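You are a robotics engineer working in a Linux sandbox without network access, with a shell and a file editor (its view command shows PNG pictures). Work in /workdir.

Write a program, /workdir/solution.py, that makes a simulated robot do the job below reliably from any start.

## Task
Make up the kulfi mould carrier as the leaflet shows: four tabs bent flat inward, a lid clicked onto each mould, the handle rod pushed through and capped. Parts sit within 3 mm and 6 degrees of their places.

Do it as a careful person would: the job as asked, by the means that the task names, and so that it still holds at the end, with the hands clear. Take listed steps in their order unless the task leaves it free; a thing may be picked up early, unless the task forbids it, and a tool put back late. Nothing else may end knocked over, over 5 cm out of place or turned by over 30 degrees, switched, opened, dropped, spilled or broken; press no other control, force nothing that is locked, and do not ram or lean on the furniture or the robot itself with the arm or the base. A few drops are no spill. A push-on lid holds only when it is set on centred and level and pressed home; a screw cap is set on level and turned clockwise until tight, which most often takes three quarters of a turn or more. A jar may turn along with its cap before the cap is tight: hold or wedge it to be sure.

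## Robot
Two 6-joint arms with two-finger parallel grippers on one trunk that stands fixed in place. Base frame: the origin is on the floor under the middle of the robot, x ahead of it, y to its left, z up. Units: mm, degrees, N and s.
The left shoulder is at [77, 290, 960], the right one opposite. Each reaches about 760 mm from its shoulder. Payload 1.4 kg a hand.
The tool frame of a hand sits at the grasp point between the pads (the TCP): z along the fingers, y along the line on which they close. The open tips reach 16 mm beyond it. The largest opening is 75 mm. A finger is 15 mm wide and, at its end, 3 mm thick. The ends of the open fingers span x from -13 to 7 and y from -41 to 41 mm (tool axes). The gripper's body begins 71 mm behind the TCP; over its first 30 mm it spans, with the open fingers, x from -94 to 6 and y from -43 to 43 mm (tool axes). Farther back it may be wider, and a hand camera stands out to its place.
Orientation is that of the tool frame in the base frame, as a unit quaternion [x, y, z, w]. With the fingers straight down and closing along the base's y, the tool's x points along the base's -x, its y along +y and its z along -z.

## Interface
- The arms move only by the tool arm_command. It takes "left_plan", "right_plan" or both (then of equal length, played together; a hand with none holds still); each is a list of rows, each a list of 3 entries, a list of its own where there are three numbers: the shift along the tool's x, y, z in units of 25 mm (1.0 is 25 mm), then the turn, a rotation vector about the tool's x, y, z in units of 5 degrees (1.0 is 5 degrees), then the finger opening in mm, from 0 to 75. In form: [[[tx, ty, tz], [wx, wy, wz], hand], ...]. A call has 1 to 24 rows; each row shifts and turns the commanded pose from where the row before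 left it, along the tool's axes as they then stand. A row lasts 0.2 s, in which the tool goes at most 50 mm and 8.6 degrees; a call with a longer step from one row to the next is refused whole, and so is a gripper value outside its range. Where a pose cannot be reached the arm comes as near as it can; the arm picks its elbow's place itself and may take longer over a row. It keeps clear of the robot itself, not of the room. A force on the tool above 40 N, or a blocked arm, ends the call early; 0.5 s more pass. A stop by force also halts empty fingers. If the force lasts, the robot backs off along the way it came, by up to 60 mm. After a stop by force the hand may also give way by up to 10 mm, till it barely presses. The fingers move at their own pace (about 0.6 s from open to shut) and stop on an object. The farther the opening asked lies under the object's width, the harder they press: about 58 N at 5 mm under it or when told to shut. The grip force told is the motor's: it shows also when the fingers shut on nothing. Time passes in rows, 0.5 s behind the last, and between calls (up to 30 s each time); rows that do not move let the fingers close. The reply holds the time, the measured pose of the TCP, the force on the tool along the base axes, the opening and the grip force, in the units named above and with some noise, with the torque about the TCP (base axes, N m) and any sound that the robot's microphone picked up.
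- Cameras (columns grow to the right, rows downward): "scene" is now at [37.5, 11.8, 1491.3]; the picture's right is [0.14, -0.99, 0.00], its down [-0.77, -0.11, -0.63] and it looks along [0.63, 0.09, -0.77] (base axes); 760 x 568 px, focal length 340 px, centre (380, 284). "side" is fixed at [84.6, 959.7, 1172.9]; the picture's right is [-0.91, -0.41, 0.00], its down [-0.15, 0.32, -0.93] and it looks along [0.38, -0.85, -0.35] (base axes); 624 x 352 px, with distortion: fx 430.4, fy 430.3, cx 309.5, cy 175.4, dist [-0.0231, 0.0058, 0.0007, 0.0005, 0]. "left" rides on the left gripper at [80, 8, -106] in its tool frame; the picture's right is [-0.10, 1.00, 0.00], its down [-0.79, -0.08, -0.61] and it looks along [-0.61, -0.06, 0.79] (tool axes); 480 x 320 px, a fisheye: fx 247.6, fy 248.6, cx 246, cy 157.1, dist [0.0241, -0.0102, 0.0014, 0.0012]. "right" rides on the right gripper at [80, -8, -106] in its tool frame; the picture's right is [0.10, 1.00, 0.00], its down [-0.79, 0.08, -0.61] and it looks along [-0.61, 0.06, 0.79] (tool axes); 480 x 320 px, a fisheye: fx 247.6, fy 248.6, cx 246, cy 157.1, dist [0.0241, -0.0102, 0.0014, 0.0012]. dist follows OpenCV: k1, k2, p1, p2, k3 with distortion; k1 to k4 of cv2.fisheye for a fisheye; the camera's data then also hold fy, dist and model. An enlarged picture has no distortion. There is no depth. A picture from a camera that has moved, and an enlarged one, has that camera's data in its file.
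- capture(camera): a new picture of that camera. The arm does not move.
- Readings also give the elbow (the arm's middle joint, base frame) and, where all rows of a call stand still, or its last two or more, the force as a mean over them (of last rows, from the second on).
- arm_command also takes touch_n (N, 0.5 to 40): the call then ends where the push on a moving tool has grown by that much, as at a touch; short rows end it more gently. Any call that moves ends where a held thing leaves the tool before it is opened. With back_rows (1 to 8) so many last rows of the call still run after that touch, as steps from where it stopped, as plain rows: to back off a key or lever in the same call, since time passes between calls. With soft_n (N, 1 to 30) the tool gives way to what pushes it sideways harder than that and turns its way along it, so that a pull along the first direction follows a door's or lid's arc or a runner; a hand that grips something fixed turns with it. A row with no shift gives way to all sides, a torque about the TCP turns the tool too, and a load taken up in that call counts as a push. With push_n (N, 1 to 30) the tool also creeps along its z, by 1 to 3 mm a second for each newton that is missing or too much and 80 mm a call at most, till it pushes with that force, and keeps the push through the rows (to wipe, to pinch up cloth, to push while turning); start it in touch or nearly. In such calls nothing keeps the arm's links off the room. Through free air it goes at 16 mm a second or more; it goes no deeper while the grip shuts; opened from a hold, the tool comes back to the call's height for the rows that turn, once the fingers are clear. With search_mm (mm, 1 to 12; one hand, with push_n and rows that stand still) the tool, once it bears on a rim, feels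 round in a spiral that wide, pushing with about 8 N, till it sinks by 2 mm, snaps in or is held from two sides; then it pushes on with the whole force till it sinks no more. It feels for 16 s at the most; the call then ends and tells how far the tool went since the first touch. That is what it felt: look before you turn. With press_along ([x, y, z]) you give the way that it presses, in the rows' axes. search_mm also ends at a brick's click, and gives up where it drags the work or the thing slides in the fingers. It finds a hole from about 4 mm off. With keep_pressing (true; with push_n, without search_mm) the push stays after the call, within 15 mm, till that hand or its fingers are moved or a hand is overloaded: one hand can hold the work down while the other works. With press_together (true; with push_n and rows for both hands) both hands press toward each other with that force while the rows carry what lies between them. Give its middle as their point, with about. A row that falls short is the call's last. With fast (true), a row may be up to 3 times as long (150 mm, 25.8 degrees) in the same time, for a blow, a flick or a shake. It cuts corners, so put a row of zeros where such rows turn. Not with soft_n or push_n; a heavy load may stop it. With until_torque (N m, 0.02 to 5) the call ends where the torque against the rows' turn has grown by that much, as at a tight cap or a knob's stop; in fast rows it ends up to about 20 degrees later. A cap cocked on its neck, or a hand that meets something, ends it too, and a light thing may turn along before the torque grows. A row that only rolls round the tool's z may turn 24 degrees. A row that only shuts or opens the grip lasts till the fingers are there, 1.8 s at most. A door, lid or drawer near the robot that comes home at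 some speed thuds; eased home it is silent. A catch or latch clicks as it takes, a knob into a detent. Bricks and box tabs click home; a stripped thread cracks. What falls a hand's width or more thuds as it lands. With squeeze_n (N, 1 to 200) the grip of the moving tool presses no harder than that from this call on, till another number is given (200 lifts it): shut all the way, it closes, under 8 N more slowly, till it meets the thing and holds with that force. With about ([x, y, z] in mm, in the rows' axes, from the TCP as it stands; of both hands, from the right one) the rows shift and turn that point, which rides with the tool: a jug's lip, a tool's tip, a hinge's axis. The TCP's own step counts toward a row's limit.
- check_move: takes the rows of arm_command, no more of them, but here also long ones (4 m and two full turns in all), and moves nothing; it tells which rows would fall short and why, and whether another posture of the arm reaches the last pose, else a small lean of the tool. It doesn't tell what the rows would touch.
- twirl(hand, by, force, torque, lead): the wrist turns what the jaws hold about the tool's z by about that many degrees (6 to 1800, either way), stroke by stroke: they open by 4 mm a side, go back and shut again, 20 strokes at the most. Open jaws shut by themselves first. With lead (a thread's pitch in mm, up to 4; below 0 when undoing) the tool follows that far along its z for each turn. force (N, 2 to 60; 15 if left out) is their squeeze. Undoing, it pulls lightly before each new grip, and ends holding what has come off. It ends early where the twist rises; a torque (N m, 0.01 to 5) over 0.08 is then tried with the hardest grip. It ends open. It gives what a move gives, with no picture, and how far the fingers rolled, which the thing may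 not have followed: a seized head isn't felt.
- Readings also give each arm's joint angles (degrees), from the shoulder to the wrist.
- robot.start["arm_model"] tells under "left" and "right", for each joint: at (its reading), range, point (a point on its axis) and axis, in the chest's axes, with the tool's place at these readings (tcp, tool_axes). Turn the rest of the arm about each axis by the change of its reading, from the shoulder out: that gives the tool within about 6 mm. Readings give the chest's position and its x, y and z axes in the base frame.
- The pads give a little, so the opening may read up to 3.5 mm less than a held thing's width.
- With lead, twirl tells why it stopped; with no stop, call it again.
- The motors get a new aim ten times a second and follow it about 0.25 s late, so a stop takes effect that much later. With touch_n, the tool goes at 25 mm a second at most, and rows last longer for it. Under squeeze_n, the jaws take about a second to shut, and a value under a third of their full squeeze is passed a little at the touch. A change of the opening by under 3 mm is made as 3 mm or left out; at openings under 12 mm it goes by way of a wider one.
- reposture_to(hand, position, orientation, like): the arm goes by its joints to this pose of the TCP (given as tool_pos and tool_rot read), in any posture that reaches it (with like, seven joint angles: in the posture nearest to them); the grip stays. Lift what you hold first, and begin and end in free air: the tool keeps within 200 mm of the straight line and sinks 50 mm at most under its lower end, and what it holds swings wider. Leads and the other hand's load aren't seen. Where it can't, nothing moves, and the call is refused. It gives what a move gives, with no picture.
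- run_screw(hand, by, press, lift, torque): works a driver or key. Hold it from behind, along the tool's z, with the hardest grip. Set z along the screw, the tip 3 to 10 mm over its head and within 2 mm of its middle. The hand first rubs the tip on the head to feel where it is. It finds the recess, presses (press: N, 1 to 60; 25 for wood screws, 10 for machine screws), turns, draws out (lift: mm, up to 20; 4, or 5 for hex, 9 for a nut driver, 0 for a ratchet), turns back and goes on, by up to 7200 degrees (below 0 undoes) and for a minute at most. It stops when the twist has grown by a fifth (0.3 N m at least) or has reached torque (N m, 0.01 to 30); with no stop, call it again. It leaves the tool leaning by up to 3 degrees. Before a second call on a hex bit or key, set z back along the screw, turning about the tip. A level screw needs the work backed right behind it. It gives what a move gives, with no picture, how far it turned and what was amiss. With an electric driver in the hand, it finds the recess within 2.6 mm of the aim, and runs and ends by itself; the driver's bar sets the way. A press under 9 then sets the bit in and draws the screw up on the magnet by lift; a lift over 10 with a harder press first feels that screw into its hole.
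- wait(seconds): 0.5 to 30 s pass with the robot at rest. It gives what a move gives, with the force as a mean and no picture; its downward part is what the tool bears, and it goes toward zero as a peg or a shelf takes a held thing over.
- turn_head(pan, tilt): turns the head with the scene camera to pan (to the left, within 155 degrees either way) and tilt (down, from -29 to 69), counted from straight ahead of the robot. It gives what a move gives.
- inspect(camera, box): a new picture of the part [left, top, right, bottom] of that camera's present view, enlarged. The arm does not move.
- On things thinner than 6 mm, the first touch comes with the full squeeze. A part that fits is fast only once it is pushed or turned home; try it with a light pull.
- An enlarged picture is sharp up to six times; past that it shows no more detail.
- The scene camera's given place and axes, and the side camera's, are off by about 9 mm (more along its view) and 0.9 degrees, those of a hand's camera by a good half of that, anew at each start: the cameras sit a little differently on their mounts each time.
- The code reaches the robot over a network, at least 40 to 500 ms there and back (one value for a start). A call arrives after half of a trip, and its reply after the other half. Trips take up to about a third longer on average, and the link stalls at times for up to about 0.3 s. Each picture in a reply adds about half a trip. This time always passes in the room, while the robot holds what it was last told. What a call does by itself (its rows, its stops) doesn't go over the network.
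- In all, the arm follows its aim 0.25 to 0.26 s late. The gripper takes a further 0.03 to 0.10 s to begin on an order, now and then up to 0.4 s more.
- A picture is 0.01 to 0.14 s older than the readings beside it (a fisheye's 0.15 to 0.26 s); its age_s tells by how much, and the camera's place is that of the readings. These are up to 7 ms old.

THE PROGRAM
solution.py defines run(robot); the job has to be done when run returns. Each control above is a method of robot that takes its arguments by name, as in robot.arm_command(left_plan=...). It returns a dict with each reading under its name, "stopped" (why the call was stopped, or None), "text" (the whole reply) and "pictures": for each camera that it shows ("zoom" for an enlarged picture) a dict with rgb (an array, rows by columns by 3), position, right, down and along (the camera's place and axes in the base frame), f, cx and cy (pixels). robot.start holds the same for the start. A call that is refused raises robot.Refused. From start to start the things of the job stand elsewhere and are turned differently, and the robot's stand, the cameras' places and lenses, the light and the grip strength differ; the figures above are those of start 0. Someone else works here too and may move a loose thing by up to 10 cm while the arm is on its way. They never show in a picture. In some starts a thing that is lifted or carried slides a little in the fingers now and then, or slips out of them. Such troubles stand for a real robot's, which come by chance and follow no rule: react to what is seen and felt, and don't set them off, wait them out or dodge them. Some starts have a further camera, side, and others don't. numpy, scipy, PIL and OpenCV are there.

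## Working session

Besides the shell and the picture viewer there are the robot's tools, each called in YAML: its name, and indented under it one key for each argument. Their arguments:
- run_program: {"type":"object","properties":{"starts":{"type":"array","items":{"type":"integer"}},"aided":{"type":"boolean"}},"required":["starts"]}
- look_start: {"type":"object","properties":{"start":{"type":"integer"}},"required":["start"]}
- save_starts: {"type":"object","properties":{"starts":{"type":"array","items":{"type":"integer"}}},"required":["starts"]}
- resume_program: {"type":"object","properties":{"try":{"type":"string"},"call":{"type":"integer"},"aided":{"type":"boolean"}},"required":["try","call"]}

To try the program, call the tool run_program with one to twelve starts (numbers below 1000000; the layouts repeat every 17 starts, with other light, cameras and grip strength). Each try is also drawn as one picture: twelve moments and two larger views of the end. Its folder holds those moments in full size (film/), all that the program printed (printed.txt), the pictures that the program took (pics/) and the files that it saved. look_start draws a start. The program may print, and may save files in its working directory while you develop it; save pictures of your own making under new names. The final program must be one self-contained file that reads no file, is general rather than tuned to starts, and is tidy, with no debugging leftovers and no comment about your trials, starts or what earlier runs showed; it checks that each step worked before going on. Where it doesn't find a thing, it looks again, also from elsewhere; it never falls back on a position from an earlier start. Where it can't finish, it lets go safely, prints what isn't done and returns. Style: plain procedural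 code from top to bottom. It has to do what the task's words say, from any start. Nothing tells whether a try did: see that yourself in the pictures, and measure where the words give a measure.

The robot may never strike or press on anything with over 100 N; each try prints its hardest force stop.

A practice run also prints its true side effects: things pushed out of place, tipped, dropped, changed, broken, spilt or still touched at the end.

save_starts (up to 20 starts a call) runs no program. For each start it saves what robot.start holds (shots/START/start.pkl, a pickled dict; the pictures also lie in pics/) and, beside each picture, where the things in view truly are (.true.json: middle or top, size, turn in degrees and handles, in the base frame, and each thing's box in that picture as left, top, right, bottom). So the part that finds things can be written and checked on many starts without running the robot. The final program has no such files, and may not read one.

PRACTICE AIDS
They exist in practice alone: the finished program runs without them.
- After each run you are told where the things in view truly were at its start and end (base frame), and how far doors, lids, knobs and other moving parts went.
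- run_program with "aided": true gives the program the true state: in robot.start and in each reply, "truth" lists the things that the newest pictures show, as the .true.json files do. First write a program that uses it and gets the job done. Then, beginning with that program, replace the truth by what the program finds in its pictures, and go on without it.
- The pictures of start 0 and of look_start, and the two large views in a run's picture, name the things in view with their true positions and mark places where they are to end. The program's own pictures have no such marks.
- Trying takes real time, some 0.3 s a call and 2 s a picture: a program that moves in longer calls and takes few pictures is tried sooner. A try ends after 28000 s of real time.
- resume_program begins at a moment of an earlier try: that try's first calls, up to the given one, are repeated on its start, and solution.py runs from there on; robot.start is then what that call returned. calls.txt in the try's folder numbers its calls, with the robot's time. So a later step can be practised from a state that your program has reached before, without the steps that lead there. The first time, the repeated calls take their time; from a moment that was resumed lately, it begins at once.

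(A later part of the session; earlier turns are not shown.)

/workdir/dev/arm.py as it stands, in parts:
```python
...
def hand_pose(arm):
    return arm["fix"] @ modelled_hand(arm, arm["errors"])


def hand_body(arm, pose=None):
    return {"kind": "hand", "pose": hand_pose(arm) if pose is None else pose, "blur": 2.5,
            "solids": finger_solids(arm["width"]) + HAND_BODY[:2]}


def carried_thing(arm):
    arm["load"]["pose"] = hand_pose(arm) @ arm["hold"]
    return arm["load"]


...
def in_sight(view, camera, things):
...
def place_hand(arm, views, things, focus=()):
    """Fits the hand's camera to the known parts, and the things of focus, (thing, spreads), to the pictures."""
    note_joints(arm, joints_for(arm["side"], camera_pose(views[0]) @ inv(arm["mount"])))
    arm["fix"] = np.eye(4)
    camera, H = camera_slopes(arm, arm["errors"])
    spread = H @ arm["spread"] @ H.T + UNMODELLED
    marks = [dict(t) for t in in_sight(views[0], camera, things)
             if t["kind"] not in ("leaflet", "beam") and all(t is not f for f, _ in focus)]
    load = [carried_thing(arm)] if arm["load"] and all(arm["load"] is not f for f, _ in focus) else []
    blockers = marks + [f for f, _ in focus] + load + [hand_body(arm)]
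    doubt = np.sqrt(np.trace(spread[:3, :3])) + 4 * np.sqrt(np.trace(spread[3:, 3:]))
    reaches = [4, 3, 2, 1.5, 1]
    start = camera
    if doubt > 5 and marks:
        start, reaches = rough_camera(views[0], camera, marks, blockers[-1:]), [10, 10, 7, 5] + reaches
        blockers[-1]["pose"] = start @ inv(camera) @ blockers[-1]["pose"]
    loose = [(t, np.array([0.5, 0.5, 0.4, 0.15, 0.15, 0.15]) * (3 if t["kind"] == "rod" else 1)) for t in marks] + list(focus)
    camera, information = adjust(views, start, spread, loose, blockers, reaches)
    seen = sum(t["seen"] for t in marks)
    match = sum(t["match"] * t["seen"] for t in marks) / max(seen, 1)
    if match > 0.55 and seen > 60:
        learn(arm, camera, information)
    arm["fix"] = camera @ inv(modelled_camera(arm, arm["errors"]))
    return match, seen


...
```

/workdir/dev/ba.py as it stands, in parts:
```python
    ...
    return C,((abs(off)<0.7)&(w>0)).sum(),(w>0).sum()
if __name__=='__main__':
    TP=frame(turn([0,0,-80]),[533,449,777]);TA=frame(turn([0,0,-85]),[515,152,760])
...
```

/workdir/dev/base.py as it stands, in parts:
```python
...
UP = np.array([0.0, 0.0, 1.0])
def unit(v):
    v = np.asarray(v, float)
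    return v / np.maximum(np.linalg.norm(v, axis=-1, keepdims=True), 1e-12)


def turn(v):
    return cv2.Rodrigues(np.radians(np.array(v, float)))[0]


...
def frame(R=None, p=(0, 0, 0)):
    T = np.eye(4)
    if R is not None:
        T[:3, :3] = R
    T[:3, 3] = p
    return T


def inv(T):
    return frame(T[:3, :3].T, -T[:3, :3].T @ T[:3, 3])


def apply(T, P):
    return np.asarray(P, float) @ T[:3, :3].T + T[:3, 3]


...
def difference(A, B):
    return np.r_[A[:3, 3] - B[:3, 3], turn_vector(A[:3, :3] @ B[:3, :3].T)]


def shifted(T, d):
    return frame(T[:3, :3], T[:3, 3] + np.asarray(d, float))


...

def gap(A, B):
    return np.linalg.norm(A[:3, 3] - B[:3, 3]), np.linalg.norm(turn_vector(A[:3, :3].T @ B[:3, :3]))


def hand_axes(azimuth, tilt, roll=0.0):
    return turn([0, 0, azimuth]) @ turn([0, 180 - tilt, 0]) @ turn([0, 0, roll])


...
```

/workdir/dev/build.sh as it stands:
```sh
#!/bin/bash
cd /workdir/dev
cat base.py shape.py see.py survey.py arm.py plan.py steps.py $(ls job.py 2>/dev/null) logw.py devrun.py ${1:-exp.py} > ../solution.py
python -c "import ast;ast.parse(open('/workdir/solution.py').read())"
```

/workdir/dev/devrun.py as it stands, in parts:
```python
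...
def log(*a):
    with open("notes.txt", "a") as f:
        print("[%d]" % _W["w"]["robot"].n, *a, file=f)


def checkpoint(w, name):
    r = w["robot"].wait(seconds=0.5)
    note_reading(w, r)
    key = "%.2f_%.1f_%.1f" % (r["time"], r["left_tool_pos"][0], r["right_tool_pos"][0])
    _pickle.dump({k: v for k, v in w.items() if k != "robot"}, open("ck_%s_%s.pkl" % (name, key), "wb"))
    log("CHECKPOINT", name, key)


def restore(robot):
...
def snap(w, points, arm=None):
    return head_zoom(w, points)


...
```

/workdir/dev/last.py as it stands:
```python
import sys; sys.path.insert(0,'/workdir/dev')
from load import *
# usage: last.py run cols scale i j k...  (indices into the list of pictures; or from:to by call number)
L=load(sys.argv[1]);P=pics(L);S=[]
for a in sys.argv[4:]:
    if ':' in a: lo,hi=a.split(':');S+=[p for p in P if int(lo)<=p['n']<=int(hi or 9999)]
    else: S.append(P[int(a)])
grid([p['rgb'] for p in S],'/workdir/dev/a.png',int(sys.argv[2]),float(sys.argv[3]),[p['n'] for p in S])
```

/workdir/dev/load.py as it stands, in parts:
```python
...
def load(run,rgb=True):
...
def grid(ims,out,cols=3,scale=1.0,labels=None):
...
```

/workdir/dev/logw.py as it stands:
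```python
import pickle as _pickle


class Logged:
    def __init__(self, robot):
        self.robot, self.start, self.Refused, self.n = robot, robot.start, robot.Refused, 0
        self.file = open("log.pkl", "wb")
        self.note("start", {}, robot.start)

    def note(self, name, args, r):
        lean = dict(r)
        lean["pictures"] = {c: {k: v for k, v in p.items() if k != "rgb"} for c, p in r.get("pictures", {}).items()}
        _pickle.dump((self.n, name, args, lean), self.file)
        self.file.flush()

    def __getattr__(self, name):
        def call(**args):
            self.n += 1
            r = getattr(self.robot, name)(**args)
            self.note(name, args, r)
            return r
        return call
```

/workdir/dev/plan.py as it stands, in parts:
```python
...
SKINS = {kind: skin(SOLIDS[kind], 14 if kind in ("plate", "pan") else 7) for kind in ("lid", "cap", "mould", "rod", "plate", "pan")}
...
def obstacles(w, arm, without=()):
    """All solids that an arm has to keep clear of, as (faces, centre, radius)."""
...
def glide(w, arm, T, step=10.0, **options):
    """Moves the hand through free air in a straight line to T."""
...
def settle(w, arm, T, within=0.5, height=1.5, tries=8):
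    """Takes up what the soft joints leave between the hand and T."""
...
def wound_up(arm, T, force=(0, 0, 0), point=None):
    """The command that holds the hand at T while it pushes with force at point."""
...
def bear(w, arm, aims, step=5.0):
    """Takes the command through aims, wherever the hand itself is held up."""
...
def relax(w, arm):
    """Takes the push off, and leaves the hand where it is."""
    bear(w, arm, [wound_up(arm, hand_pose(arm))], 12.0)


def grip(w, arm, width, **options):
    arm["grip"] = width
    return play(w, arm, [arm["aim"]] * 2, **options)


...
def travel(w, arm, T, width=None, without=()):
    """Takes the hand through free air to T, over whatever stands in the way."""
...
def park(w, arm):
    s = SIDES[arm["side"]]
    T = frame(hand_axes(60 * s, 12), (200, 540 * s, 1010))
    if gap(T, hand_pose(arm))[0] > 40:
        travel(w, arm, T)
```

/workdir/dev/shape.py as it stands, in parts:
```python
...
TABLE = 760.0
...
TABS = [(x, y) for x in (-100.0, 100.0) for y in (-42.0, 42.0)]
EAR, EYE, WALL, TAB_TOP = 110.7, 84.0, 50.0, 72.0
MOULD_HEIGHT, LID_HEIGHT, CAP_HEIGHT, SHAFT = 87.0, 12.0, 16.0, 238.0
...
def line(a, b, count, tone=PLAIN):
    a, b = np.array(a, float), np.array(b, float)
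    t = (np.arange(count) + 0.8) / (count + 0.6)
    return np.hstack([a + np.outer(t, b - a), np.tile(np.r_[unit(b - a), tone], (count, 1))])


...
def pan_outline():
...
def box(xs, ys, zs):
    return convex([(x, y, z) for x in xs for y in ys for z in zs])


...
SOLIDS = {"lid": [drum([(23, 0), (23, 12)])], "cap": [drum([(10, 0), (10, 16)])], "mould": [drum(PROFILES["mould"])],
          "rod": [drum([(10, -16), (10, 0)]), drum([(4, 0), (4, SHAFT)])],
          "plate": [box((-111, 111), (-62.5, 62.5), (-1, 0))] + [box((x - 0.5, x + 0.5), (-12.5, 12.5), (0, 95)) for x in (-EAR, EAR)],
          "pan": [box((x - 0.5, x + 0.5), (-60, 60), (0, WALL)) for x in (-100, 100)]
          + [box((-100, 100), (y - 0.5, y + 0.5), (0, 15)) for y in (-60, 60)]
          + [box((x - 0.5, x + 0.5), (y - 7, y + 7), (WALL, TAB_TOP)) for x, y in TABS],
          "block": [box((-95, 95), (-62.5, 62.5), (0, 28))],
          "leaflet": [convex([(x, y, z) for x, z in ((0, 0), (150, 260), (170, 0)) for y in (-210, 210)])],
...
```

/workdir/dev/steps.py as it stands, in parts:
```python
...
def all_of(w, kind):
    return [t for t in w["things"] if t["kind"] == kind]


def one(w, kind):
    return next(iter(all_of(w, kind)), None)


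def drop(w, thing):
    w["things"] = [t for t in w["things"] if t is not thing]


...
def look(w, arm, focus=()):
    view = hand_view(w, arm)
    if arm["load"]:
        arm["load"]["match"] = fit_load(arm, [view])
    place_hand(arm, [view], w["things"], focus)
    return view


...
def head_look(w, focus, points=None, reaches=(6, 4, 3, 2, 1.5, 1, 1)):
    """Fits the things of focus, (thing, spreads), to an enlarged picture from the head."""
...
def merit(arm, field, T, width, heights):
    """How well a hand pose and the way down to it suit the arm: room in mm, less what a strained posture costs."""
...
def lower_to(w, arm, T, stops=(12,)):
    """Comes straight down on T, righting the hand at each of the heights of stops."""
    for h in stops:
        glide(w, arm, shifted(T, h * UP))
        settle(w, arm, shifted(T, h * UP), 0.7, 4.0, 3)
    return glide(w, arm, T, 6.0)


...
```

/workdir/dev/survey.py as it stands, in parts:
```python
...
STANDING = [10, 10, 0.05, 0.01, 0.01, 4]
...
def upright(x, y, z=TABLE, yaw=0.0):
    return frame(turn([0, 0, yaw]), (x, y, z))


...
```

View /workdir/dev/a.png

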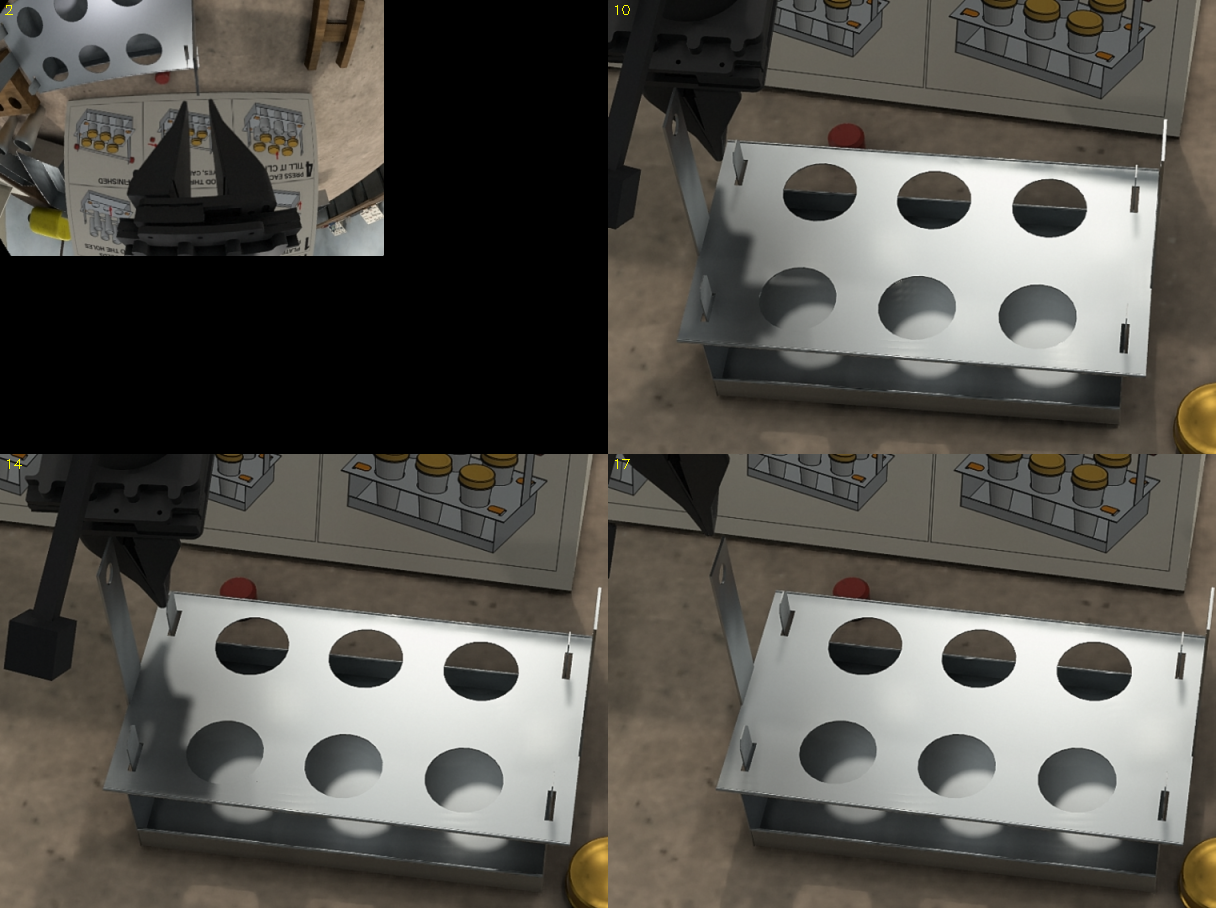

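```bash
cd /workdir/dev
cat > exp.py <<'EOF'


def about(T, point, axis, angle):
    return frame(None, point) @ frame(turn(np.array(axis) * angle)) @ frame(None, -np.array(point)) @ T


def run(robot):
    w = restore(Logged(robot))
    L, R = w["arms"]["left"], w["arms"]["right"]
    pan, plate = one(w, "pan"), one(w, "plate")
    tabs = sorted(TABS, key=lambda t: -apply(pan["pose"], (*t, 0))[:2] @ [1, 1])
    x, y = tabs[0]
    H = apply(pan["pose"], (x, y, WALL + 1))
    inw = -np.sign(x) * pan["pose"][:3, 0]
    az = np.degrees(np.arctan2(inw[1], inw[0])) + 90
    Rm = hand_axes(az, 15)
    tip = lambda p: frame(Rm, p - Rm @ [0, 0, 16])
    T = tip(H + 8 * UP + 2 * unit(H - [0, H[1], H[2]]))
    travel(w, L, shifted(T, 60 * UP), 14)
    look(w, L)
    lower_to(w, L, T, (20,))
    settle(w, L, T)
    grip(w, L, 0)
    log("width", L["width"])
    head_look(w, [(plate, STANDING)])
    axis = np.cross(UP, inw)
    for a in (5, 10, 20, 30, 40, 50, 55):
        G = about(T, H, axis, a)
        r = bear(w, L, [wound_up(L, about(T, H, axis, a - 5), -2 * UP), wound_up(L, G, -2 * UP)], 8)
        log(a, difference(hand_pose(L), G), L["force"], r["left_ft_torque"], L["width"], w["heard"])
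        if a in (20, 55):
            snap(w, apply(plate["pose"], SKINS["plate"][:, :3]))
    relax(w, L)
    grip(w, L, 8)
    glide(w, L, hand_pose(L) @ frame(None, (0, 0, -30)))
    glide(w, L, shifted(T, 50 * UP))
    head_look(w, [(plate, STANDING)])
    checkpoint(w, "twisted")
EOF
./build.sh
```

```text
(no output)
```

resume_program:
  try: "011_start0"
  call: 54

```text
start 0: the program crashed; ended at 133 s after 13 calls; force stops 0; side effects: kulfi tab1 is still touched; picture: runs/013_start0/film.png
truly, at the start (base frame, mm): carrier pan middle [515.0, 152.0, 786.0], turned -85.0 degrees; hole plate middle [533.0, 449.0, 824.0], turned -80.0 degrees; kulfi mould middle [665.0, -43.0, 803.0], turned -152.0 degrees; kulfi mould middle [682.0, -267.0, 803.0], turned 155.0 degrees; kulfi mould middle [685.0, -152.0, 803.0], turned 31.0 degrees; kulfi mould middle [479.0, -215.0, 803.0], turned 88.0 degrees; kulfi mould middle [565.0, -282.0, 803.0], turned 5.0 degrees; kulfi mould middle [438.0, -303.0, 803.0], turned 137.0 degrees; handle rod middle [407.0, 461.0, 780.0], turned -173.0 degrees; mould lid middle [392.0, 136.0, 766.0], turned -150.0 degrees; mould lid middle [381.0, 23.0, 766.0], turned 64.0 degrees; mould lid middle [417.0, -220.0, 766.0], turned -94.0 degrees; mould lid middle [467.0, -2.0, 766.0], turned -176.0 degrees; mould lid middle [482.0, -116.0, 766.0], turned -93.0 degrees; mould lid middle [408.0, -129.0, 766.0], turned -166.0 degrees; rod cap middle [611.0, 218.0, 768.0], turned 0.0 degrees
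truly, at the end (base frame, mm): carrier pan middle [515.0, 151.0, 786.0], turned -86.0 degrees; hole plate middle [514.0, 151.0, 858.0], turned -86.0 degrees; kulfi mould middle [665.0, -43.0, 803.0], turned -152.0 degrees; kulfi mould middle [682.0, -267.0, 803.0], turned 155.0 degrees; kulfi mould middle [685.0, -152.0, 803.0], turned 31.0 degrees; kulfi mould middle [479.0, -215.0, 803.0], turned 88.0 degrees; kulfi mould middle [565.0, -282.0, 803.0], turned 5.0 degrees; kulfi mould middle [438.0, -303.0, 803.0], turned 137.0 degrees; handle rod middle [407.0, 461.0, 780.0], turned -173.0 degrees; mould lid middle [392.0, 136.0, 766.0], turned -150.0 degrees; mould lid middle [381.0, 23.0, 766.0], turned 64.0 degrees; mould lid middle [417.0, -220.0, 766.0], turned -94.0 degrees; mould lid middle [467.0, -2.0, 766.0], turned -176.0 degrees; mould lid middle [482.0, -116.0, 766.0], turned -93.0 degrees; mould lid middle [408.0, -129.0, 766.0], turned -166.0 degrees; rod cap middle [611.0, 218.0, 768.0], turned 0.0 degrees
Traceback (most recent call last):
  File "solution.py", line 1295, in run
    r = bear(w, L, [wound_up(L, about(T, H, axis, a - 5), -2 * UP), wound_up(L, G, -2 * UP)], 8)
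                                                                    ~~~~~~~~^^^^^^^^^^^^^^^
  File "solution.py", line 870, in wound_up
    raise Trouble("a pose is out of the %s arm's reach" % arm["side"])
<run_path>.Trouble: a pose is out of the left arm's reach
```

```bash
cd /workdir/dev; cat ../runs/013_start0/notes.txt; python last.py 013_start0 2 0.8 1 2 3 4; tail -1 ../runs/013_start0/calls.txt
```

```text
[2] look l 0.91/339 [-0.12 -0.46 -2.15 -0.09  0.03 -0.04]
[7] width 0.3
[8] head | plate 0.96/221 [-0.03 -0.12  0.   -0.    0.   -0.08]
[9] 5 [-0.01  0.77  0.18 -0.39  0.12 -0.1 ] [-2.7  0.5  2. ] [-0.11, -0.15, 0.02] 0.3 
[10] 10 [-0.06  0.19  0.38 -0.2  -0.11 -0.07] [-2.8  1.   1.3] [-0.13, 0.06, 0.08] 0.3 
[11] 20 [ 0.32  0.31  1.05 -0.48 -0.13  0.27] [-3.1  2.3  1.4] [-0.14, -0.09, -0.07] 0.3 
[13] 30 [ 0.65  0.47  1.21  0.07 -0.07  0.12] [ 9.1 -4.1  3.3] [-0.11, -0.11, -0.02] 0.3 
67 132.9 s arm_commandTraceback (most recent call last):
  File "/workdir/dev/last.py", line 7, in <module>
    else: S.append(P[int(a)])
                   ~^^^^^^^^
IndexError: list index out of range
```

View /workdir/dev/a.png

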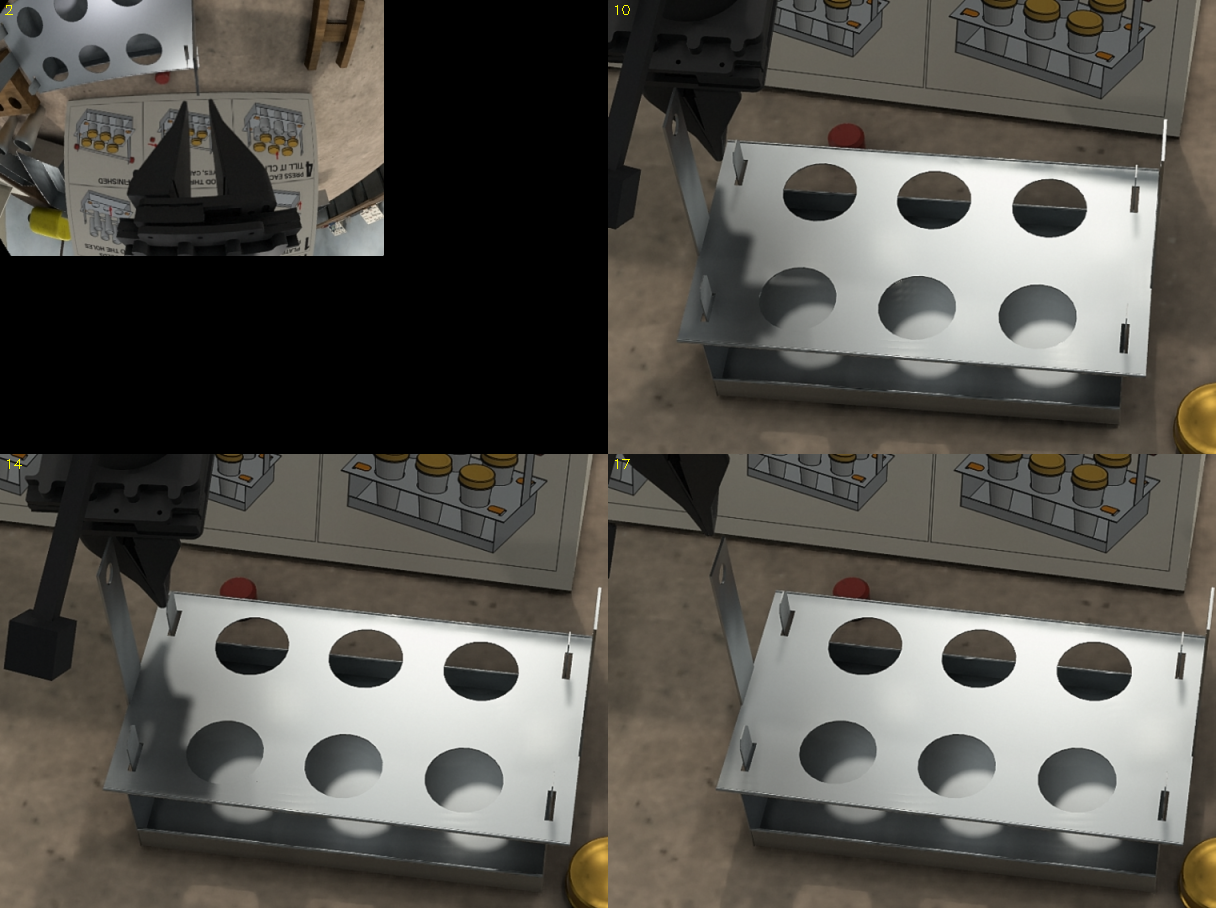

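```bash
cd /workdir/dev
python last.py 013_start0 2 0.7 1 2; cp a.png b.png
cat > layouts.py <<'EOF'
from lib import *
import json
N={'carrier pan':'pan','hole plate':'plate','kulfi mould':'mould','handle rod':'rod','mould lid':'lid','rod cap':'cap'}
def layout(k):
    out=[]
    for f in glob.glob(f'/workdir/shots/{k}/pics/*.true.json'):
        d=json.load(open(f)); d=d if isinstance(d,list) else d.get('things',d)
        for t in d:
            if t['name'] in N and not any(o['name']==t['name'] and np.allclose(o['middle'],t['middle']) for o in out): out.append(dict(t,kind=N[t['name']]))
    return out
if __name__=='__main__':
    ims=[]
    for k in range(17):
        im=np.full((200,480,3),255,np.uint8)
        px=lambda x,y:(int((760-y)*0.4),int((780-x)*0.4))
        for x in (400,500,600,700): cv2.line(im,px(x,760),px(x,-440),(225,225,225))
        for y in range(-400,701,100): cv2.line(im,px(280,y),px(780,y),(225,225,225) if y else (160,160,160))
        for t in layout(k):
            x,y=t['middle'][:2];a=[v for kk,v in t.items() if 'turn' in kk][0]
            if t['kind'] in('pan','plate','rod'):
                h={'pan':(101,61),'plate':(112,62),'rod':(6,127)}[t['kind']]
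                P=apply(upright(x,y,0,a),[(i*h[0],j*h[1],0) for i,j in((1,1),(1,-1),(-1,-1),(-1,1))])
                cv2.polylines(im,[np.array([px(*p[:2]) for p in P])],True,(0,0,0) if t['kind']=='pan' else (0,0,255))
            else: cv2.circle(im,px(x,y),{'mould':8,'lid':9,'cap':4}[t['kind']],{'mould':(90,90,90),'lid':(230,170,0),'cap':(255,0,0)}[t['kind']],-1)
        cv2.rectangle(im,px(440-62,80-112),px(440+62,80+112),(0,200,0))
        cv2.putText(im,str(k),(4,16),0,0.6,(0,0,0),1);cv2.rectangle(im,(0,0),(479,199),(0,0,0));ims.append(im)
    grid(ims,'a.png',3)
EOF
python layouts.py
```

```text
Traceback (most recent call last):
  File "/workdir/dev/layouts.py", line 18, in <module>
    for t in layout(k):
             ~~~~~~^^^
  File "/workdir/dev/layouts.py", line 9, in layout
    if t['name'] in N and not any(o['name']==t['name'] and np.allclose(o['middle'],t['middle']) for o in out): out.append(dict(t,kind=N[t['name']]))
                              ~~~^^^^^^^^^^^^^^^^^^^^^^^^^^^^^^^^^^^^^^^^^^^^^^^^^^^^^^^^^^^^^^^^^^^^^^^^^^^^
  File "/workdir/dev/layouts.py", line 9, in <genexpr>
    if t['name'] in N and not any(o['name']==t['name'] and np.allclose(o['middle'],t['middle']) for o in out): out.append(dict(t,kind=N[t['name']]))
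                                                                       ~^^^^^^^^^^
KeyError: 'middle'
```

View /workdir/dev/b.png

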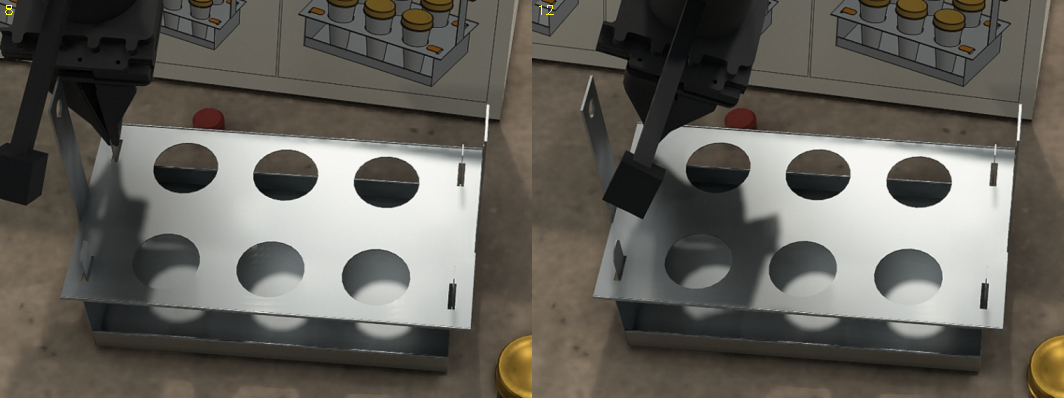

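View /workdir/dev/a.png

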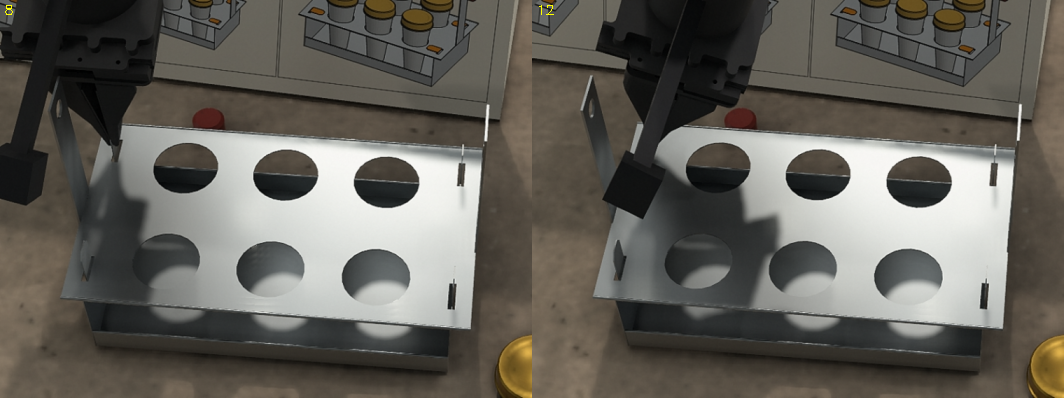

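```bash
cd /workdir/dev; sed -i "s/            if t\['name'\] in N and not any/            t.setdefault('middle',t.get('top'))\n            if t['name'] in N and not any/" layouts.py; python layouts.py; python -c "
from layouts import *
print(layout(0)[:3])"
```

```text
Traceback (most recent call last):
  File "/workdir/dev/layouts.py", line 19, in <module>
    for t in layout(k):
             ~~~~~~^^^
  File "/workdir/dev/layouts.py", line 10, in layout
    if t['name'] in N and not any(o['name']==t['name'] and np.allclose(o['middle'],t['middle']) for o in out): out.append(dict(t,kind=N[t['name']]))
                              ~~~^^^^^^^^^^^^^^^^^^^^^^^^^^^^^^^^^^^^^^^^^^^^^^^^^^^^^^^^^^^^^^^^^^^^^^^^^^^^
  File "/workdir/dev/layouts.py", line 10, in <genexpr>
    if t['name'] in N and not any(o['name']==t['name'] and np.allclose(o['middle'],t['middle']) for o in out): out.append(dict(t,kind=N[t['name']]))
                                                           ~~~~~~~~~~~^^^^^^^^^^^^^^^^^^^^^^^^^
TypeError: unsupported operand type(s) for -: 'NoneType' and 'NoneType'
Traceback (most recent call last):
  File "<string>", line 3, in <module>
    print(layout(0)[:3])
          ~~~~~~^^^
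  File "/workdir/dev/layouts.py", line 10, in layout
    if t['name'] in N and not any(o['name']==t['name'] and np.allclose(o['middle'],t['middle']) for o in out): out.append(dict(t,kind=N[t['name']]))
                              ~~~^^^^^^^^^^^^^^^^^^^^^^^^^^^^^^^^^^^^^^^^^^^^^^^^^^^^^^^^^^^^^^^^^^^^^^^^^^^^
  File "/workdir/dev/layouts.py", line 10, in <genexpr>
    if t['name'] in N and not any(o['name']==t['name'] and np.allclose(o['middle'],t['middle']) for o in out): out.append(dict(t,kind=N[t['name']]))
                                                           ~~~~~~~~~~~^^^^^^^^^^^^^^^^^^^^^^^^^
TypeError: unsupported operand type(s) for -: 'NoneType' and 'NoneType'
```

View /workdir/dev/a.png

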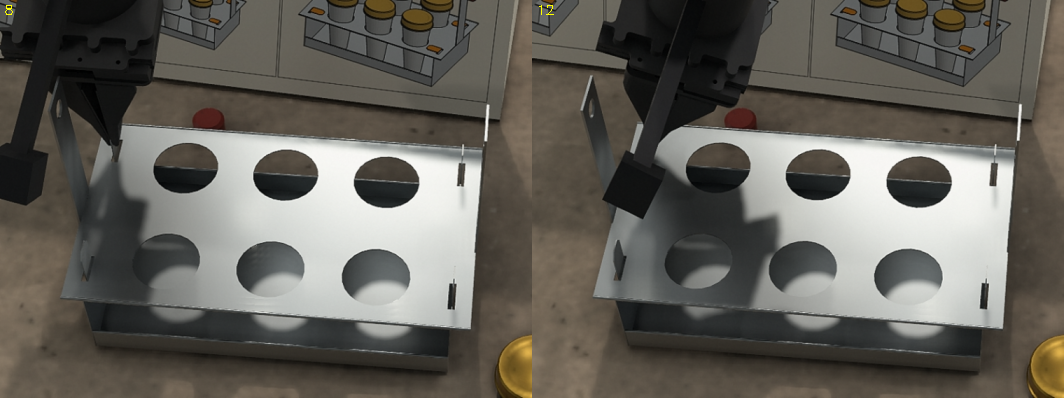

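```bash
cd /workdir/dev; head -c 500 ../shots/0/pics/000_scene.true.json | tr -d ' \n'
```

```text
{"time_s":0.0,"things":[{"name":"carrierpan","centre":[515.0,152.0,786.0],"size":[202.0,122.0,53.0],"yaw":-85.0,"tilt":0,"foot_top_z":[760.0,813.0],"box":[325,292,399,336]},{"name":"holeplate","centre":[533.0,449.0,824.0],"size":[224.0,124.0,97.0],"yaw":-80.0,"tilt":0,"foot_top_z":[776.0,873.0],"box":[203,268,295,314]},{"name":"kulfimould","centre":[665.0,-43.0,803.0],"size":[40.0,40.0,87.0],"yaw":-152.0,"tilt":0,"foot_top_z":[760.
```

```bash
cd /workdir/dev; sed -i "s/t.get('top')/t.get('centre')/; s/a=\[v for kk,v in t.items() if 'turn' in kk\]\[0\]/a=t['yaw']/" layouts.py; python layouts.py
```

```text
(no output)
```

View /workdir/dev/a.png

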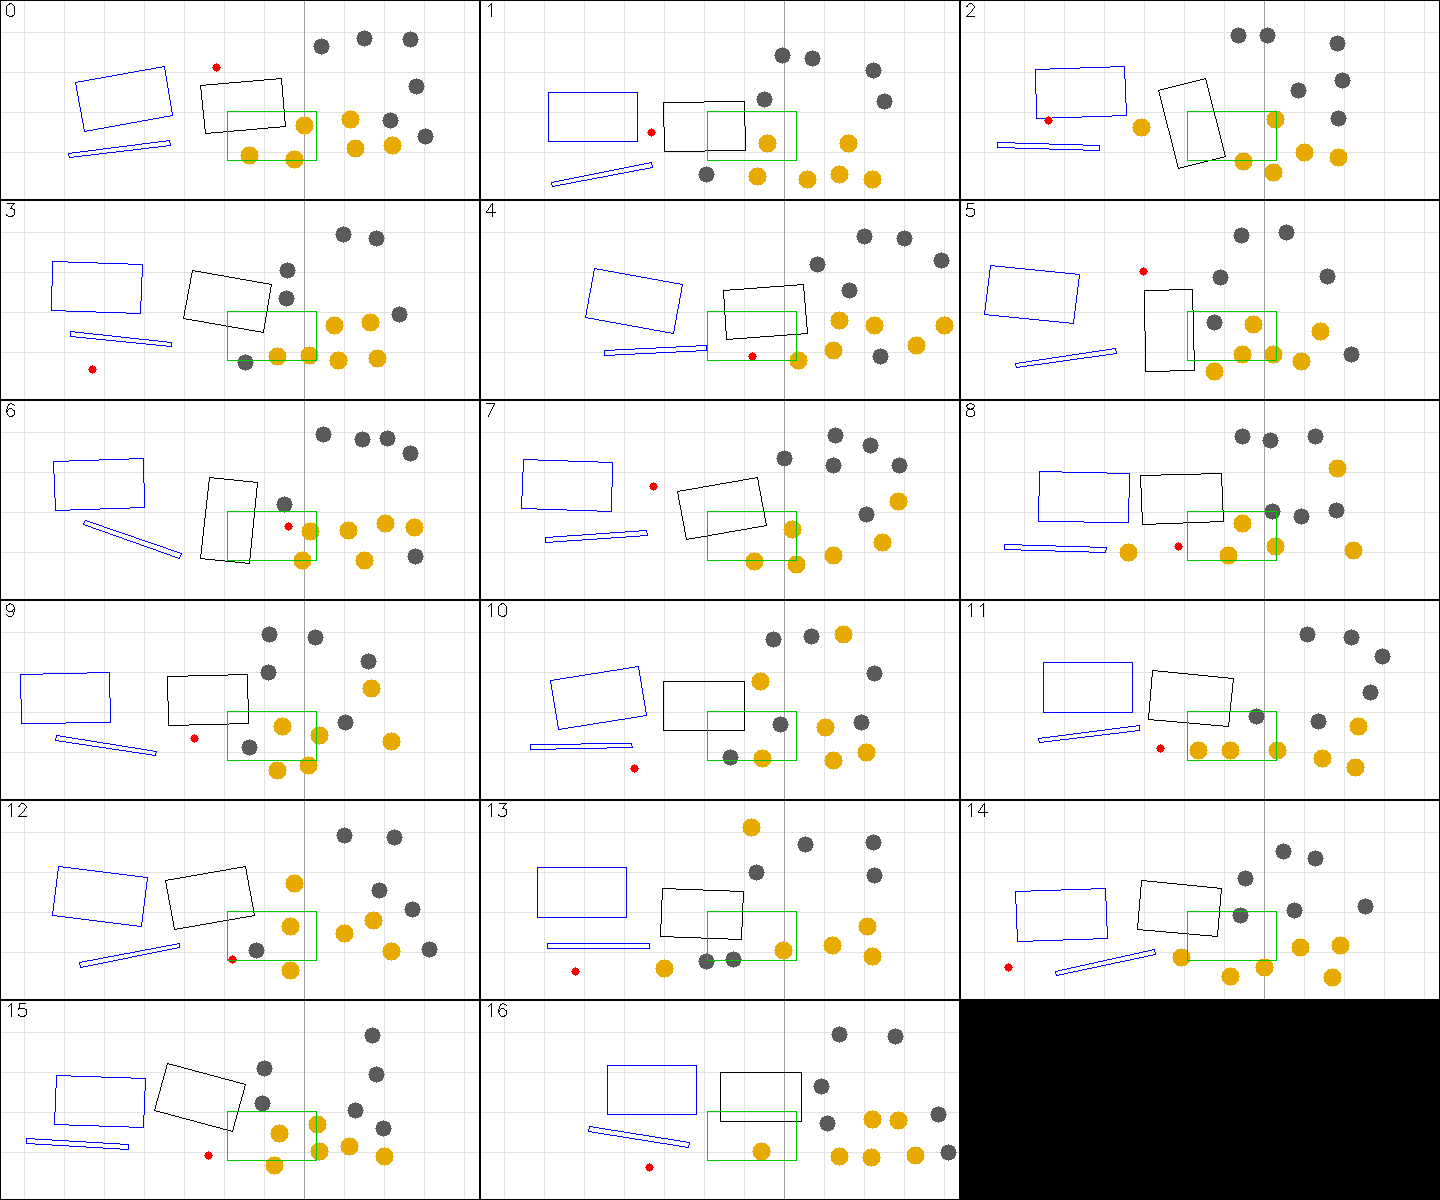

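```bash
cd /workdir/dev; python - <<'EOF'
s=open('base.py').read()
s=s.replace('''def gap(A, B):''','''def swung(T, point, v):
    """T turned about point by the rotation vector v."""
    return frame(turn(v), np.array(point) - turn(v) @ point) @ T


def gap(A, B):''')
open('base.py','w').write(s)
s=open('shape.py').read()
s=s.replace('''          "block": [box((-95, 95)''','''          "tab": [box((-0.5, 0.5), (-7, 7), (0, 22))],
          "block": [box((-95, 95)''')
s=s.replace("EAR, EYE, WALL, TAB_TOP = 110.7, 84.0, 50.0, 72.0","EAR, EYE, WALL, DECK, TAB_TOP = 110.7, 84.0, 50.0, 51.3, 72.0")
open('shape.py','w').write(s)
s=open('arm.py').read()
s=s.replace('''    marks = [dict(t) for t in in_sight(views[0], camera, things)
             if t["kind"] not in ("leaflet", "beam") and all(t is not f for f, _ in focus)]
    load = [carried_thing(arm)] if arm["load"] and all(arm["load"] is not f for f, _ in focus) else []
    blockers = marks + [f for f, _ in focus] + load + [hand_body(arm)]
''','''    others = [dict(t) for t in in_sight(views[0], camera, things) if all(t is not f for f, _ in focus)]
    marks = [t for t in others if t["kind"] not in ("leaflet", "beam") and "seat" not in t]
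    blockers = others + [f for f, _ in focus] + ([carried_thing(arm)] if arm["load"] else []) + [hand_body(arm)]
''')
open('arm.py','w').write(s)
EOF
cat > job.py <<'EOF'


# ---------------------------------------------------------------- the carrier

ON_TABLE = [3, 3, 0.2, 0.05, 0.05, 1.5]


def attach(w, thing, seat):
    """Makes a thing part of the carrier, at seat in the plate's frame."""
    thing["seat"] = seat
    drop(w, thing)
    w["things"].append(thing)
    follow_plate(w)


def follow_plate(w):
    for thing in w["things"]:
        if "seat" in thing:
            thing["pose"] = one(w, "plate")["pose"] @ thing["seat"]


def look_at_carrier(w, arm):
    view = look(w, arm, [(one(w, "plate"), ON_TABLE)])
    follow_plate(w)
    return view


def join_plate(w):
    pan, plate = one(w, "pan"), one(w, "plate")
    p, R = plate["pose"][:3, 3], plate["pose"][:3, :3]
    p = p + (p - w["head"][:3, 3]) * (TABLE + DECK - p[2]) / (p[2] - w["head"][2, 3])
    plate["pose"] = upright(*p, np.degrees(np.arctan2(R[1, 0], R[0, 0])))
    pan["outline"], pan["solids"] = pan_outline(), SOLIDS["pan"][:4]
    attach(w, pan, frame(None, (0, 0, -DECK)))
    for x, y in TABS:
        attach(w, {"kind": "tab", "bend": 0}, upright(x, y, -1, 0 if x < 0 else 180))


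# ---------------------------------------------------------------- the tabs

TWIST = 50


def set_bend(w, tab, angle):
    tab["seat"], tab["bend"] = tab["seat"] @ frame(turn([0, angle - tab["bend"], 0])), angle
    follow_plate(w)


def hinge_of(tab):
    """The tab's foot, with x pointing inward along the plate."""
    return tab["pose"] @ frame(turn([0, -tab["bend"], 0]))


def fingertips_at(R, point):
    """A hand whose lowest finger corner is at the height of point, with the finger ends around it."""
    lean = abs(R[2, 0])
    return frame(R, np.array(point) - R @ [6 * min(1.0, 2 * lean), 0, 16])


def tab_grip(w, arm, tab):
    field, H = obstacles(w, arm, [tab]), hinge_of(tab)
    options = []
    for azimuth in (-90, 90):
        for tilt in range(0, 60, 5):
            for aside in (0, 2):
                G = frame(hand_axes(azimuth, tilt), (0, aside * np.sign(apply(inv(H), one(w, "plate")["pose"][:3, 3])[1]) * -1, 0))
                G = shifted(G, (0, 0, 8 + 6 * np.sin(np.radians(tilt))) - G[:3, :3] @ [0, 0, 16] * 1.0)
                G = shifted(G, (0, 6 * np.sin(np.radians(tilt)) * np.sign(azimuth), 0))
                score = merit(arm, field, H @ G, 12, (0, 20, 50))
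                for a in (0.5, 1):
                    score = min(score, merit(arm, field, H @ frame(turn([0, a * TWIST, 0])) @ G, 1, (0,)) + 6)
                options.append((score - tilt / 25, G))
    return max(options, key=lambda o: o[0])


def twist_tab(w, arm, tab):
    score, G = tab_grip(w, arm, tab)
    log("tab grip", score, G[:3, 3], G[:3, 2])
    travel(w, arm, shifted(hinge_of(tab) @ G, 50 * UP), 12)
    look_at_carrier(w, arm)
    H = hinge_of(tab)
    lower_to(w, arm, H @ G, (20,))
    settle(w, arm, H @ G, 1.0, 1.0)
    grip(w, arm, 0)
    bear(w, arm, [wound_up(arm, H @ frame(turn([0, a, 0])) @ G, -1.5 * UP) for a in np.arange(5, TWIST + 1, 5)], 13)
    log("twisted", difference(hand_pose(arm), H @ frame(turn([0, TWIST, 0])) @ G), arm["force"])
    relax(w, arm)
    grip(w, arm, 8)
    set_bend(w, tab, TWIST)
    glide(w, arm, shifted(hand_pose(arm), 25 * tab["pose"][:3, 2]))
    glide(w, arm, shifted(hand_pose(arm), 25 * UP))


def poke_poses(w, arm, point, without, tilts):
    """The best hand pose with the shut fingertips on point."""
    field = obstacles(w, arm, without)
    poses = [(fingertips_at(hand_axes(a, t), point), t) for t in tilts for a in range(0, 360, 15)]
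    return max(((merit(arm, field, T, 0, (8, 20, 45)) - t / 10, T) for T, t in poses), key=lambda o: o[0])


def flatten_tab(w, arm, tab):
    score, T = poke_poses(w, arm, apply(hinge_of(tab), (14, 0, 2)), [tab], (0, 10, 20, 30, 40))
    log("poke", score, T[:3, 3], T[:3, 2], T[:3, 0])
    G = inv(hinge_of(tab)) @ T
    travel(w, arm, shifted(T, 45 * UP), 0)
    look_at_carrier(w, arm)
    T = hinge_of(tab) @ G
    lower_to(w, arm, shifted(T, 8 * UP), (12,))
    flat = shifted(T, 3 * hinge_of(tab)[:3, 0])
    tip = apply(flat, (3, 0, 16))
    for f in (4, 8, 12, 18):
        bear(w, arm, [wound_up(arm, flat, -f * UP, tip)], 6)
        log("press", f, difference(hand_pose(arm), flat), arm["force"], w["heard"])
    relax(w, arm)
    set_bend(w, tab, 90)
    glide(w, arm, shifted(T, 45 * UP))
EOF
cat > exp.py <<'EOF'


def run(robot):
    w = restore(Logged(robot))
    L, R = w["arms"]["left"], w["arms"]["right"]
    pan, plate = one(w, "pan"), one(w, "plate")
    join_plate(w)
    pts = apply(plate["pose"], SKINS["plate"][:, :3])
    for tab in all_of(w, "tab"):
        if tab_grip(w, L, tab)[0] < -20:
            log("skip", tab["pose"][:3, 3])
            continue
        twist_tab(w, L, tab)
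        snap(w, pts)
        flatten_tab(w, L, tab)
    look_at_carrier(w, L)
    park(w, L)
    head_look(w, [(plate, ON_TABLE)])
    follow_plate(w)
    checkpoint(w, "tabs")
EOF
./build.sh
```

```text
(no output)
```

resume_program:
  try: "011_start0"
  call: 54

```text
start 0: the program crashed; ended at 250 s after 81 calls; force stops 1, the hardest at 40 N; side effects: kulfi plate is still touched; picture: runs/014_start0/film.png
truly, at the start (base frame, mm): carrier pan middle [515.0, 152.0, 786.0], turned -85.0 degrees; hole plate middle [533.0, 449.0, 824.0], turned -80.0 degrees; kulfi mould middle [665.0, -43.0, 803.0], turned -152.0 degrees; kulfi mould middle [682.0, -267.0, 803.0], turned 155.0 degrees; kulfi mould middle [685.0, -152.0, 803.0], turned 31.0 degrees; kulfi mould middle [479.0, -215.0, 803.0], turned 88.0 degrees; kulfi mould middle [565.0, -282.0, 803.0], turned 5.0 degrees; kulfi mould middle [438.0, -303.0, 803.0], turned 137.0 degrees; handle rod middle [407.0, 461.0, 780.0], turned -173.0 degrees; mould lid middle [392.0, 136.0, 766.0], turned -150.0 degrees; mould lid middle [381.0, 23.0, 766.0], turned 64.0 degrees; mould lid middle [417.0, -220.0, 766.0], turned -94.0 degrees; mould lid middle [467.0, -2.0, 766.0], turned -176.0 degrees; mould lid middle [482.0, -116.0, 766.0], turned -93.0 degrees; mould lid middle [408.0, -129.0, 766.0], turned -166.0 degrees; rod cap middle [611.0, 218.0, 768.0], turned 0.0 degrees
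truly, at the end (base frame, mm): carrier pan middle [486.0, 254.0, 786.0], turned -102.0 degrees; hole plate middle [366.0, 206.0, 838.0], turned -37.0 degrees; kulfi mould middle [665.0, -43.0, 803.0], turned -152.0 degrees; kulfi mould middle [682.0, -267.0, 803.0], turned 155.0 degrees; kulfi mould middle [685.0, -152.0, 803.0], turned 31.0 degrees; kulfi mould middle [479.0, -215.0, 803.0], turned 88.0 degrees; kulfi mould middle [565.0, -282.0, 803.0], turned 5.0 degrees; kulfi mould middle [438.0, -303.0, 803.0], turned 137.0 degrees; handle rod middle [407.0, 461.0, 780.0], turned -173.0 degrees; mould lid middle [392.0, 136.0, 766.0], turned -150.0 degrees; mould lid middle [381.0, 23.0, 766.0], turned 64.0 degrees; mould lid middle [417.0, -220.0, 766.0], turned -94.0 degrees; mould lid middle [467.0, -2.0, 766.0], turned -176.0 degrees; mould lid middle [482.0, -116.0, 766.0], turned -93.0 degrees; mould lid middle [408.0, -129.0, 766.0], turned -166.0 degrees; rod cap middle [611.0, 218.0, 768.0], turned 0.0 degrees
Traceback (most recent call last):
  File "solution.py", line 1400, in run
    twist_tab(w, L, tab)
    ~~~~~~~~~^^^^^^^^^^^
  File "solution.py", line 1265, in twist_tab
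    glide(w, arm, shifted(hand_pose(arm), 25 * tab["pose"][:3, 2]))
    ~~~~~^^^^^^^^^^^^^^^^^^^^^^^^^^^^^^^^^^^^^^^^^^^^^^^^^^^^^^^^^^
  File "solution.py", line 849, in glide
    end = moved(arm["aim"], difference(link_frames(arm["side"], motors_for(arm, T))[-1], arm["read"]))
                                                                ~~~~~~~~~~^^^^^^^^
  File "solution.py", line 838, in motors_for
    raise Trouble("a pose is out of the %s arm's reach" % arm["side"])
<run_path>.Trouble: a pose is out of the left arm's reach
```

```bash
cd /workdir/dev; cat ../runs/014_start0/notes.txt; python last.py 014_start0 4 0.5 0:; tail -1 ../runs/014_start0/calls.txt
```

```text
[0] tab grip -19.892049495367914 [-0.    3.   24.86] [ 0.   -0.5  -0.87]
[2] look l 0.95/275 [-2.27 -0.42 -3.24  0.21  0.14 -0.13] | plate 0.94/142 [ 0.09  0.59  0.02 -0.01  0.01 -0.14]
[16] twisted [ 32.7  -28.95  62.73  -8.18 -14.57  -1.03] [-5.5  1.3  0.9]
[21] poke 4.349548428004679 [567.75  69.1  829.19] [ 0.25 -0.43 -0.87] [-0.43  0.75 -0.5 ]
[23] look l 0.90/332 [ 0.59  0.97 -0.55  0.01  0.06  0.14] | plate 0.26/112 [-0.73 -1.76  0.02 -0.    0.    1.22]
[29] press 4 [-0.53 -5.64 10.16 -1.57 -0.53  0.03] [ 2.4  0.4 10.1] 
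[30] press 8 [-7.48 -0.76 -5.71 -0.21  1.01 -0.1 ] [ 2.1 -0.5 12.2] 
[31] press 12 [-7.14  1.31 -7.69  0.51  1.2   0.17] [-0.5 -0.1 13.6] 
[32] press 18 [-15.11  -4.33 -23.29  -0.55   2.91  -1.09] [ 1.8 -0.8  0.4] 
[34] tab grip -0.09105476515607647 [-0.    7.74 24.55] [ 0.   -0.57 -0.82]
[37] look l 0.87/400 [-0.75 -0.6  -0.7  -0.05  0.11 -0.19] | plate 0.14/258 [-1.23 -2.62  0.06  0.   -0.01 -0.41]
[51] twisted [-27.51   8.89 -23.44   1.48   5.73  -1.54] [-0.1 -1.7  4.7]
[56] poke 6.178516365595781 [484.64  56.01 828.43] [ 0.  0. -1.] [-0. -1. -0.]
[59] look l 0.87/176 [ 0.66 -0.67  1.16 -0.02 -0.08 -0.11] | plate 0.05/129 [-0.31 -1.4  -0.01  0.    0.    0.4 ]
[65] press 4 [ -7.36   5.22 -15.94   1.54   1.98  -0.01] [ 6.  -3.2 -1.4] 
[66] press 8 [-13.08  11.48 -29.17   3.53   3.67  -0.02] [-0.1 -0.2  0.7] 
[67] press 12 [-21.55  18.58 -43.67   5.38   5.34   0.03] [ 3.  -0.9  1.6] 
[68] press 18 [-26.47  23.8  -53.7    6.98   6.31  -0.18] [-2.6 -0.5  4.8] 
[70] tab grip -14.169409216492431 [-0.   -1.42 25.09] [ 0.    0.34 -0.94]
[73] look l 0.96/93 [-0.08 -1.14  0.4  -0.13  0.   -0.15] | plate 0.16/180 [ 0.72 -2.01 -0.06  0.01  0.   -0.65]
[79] twisted [ -4.94   2.88 -13.74  -1.17   1.48   0.88] [ 2.5 -1.1  0.8]
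135 250.4 s arm_command
```

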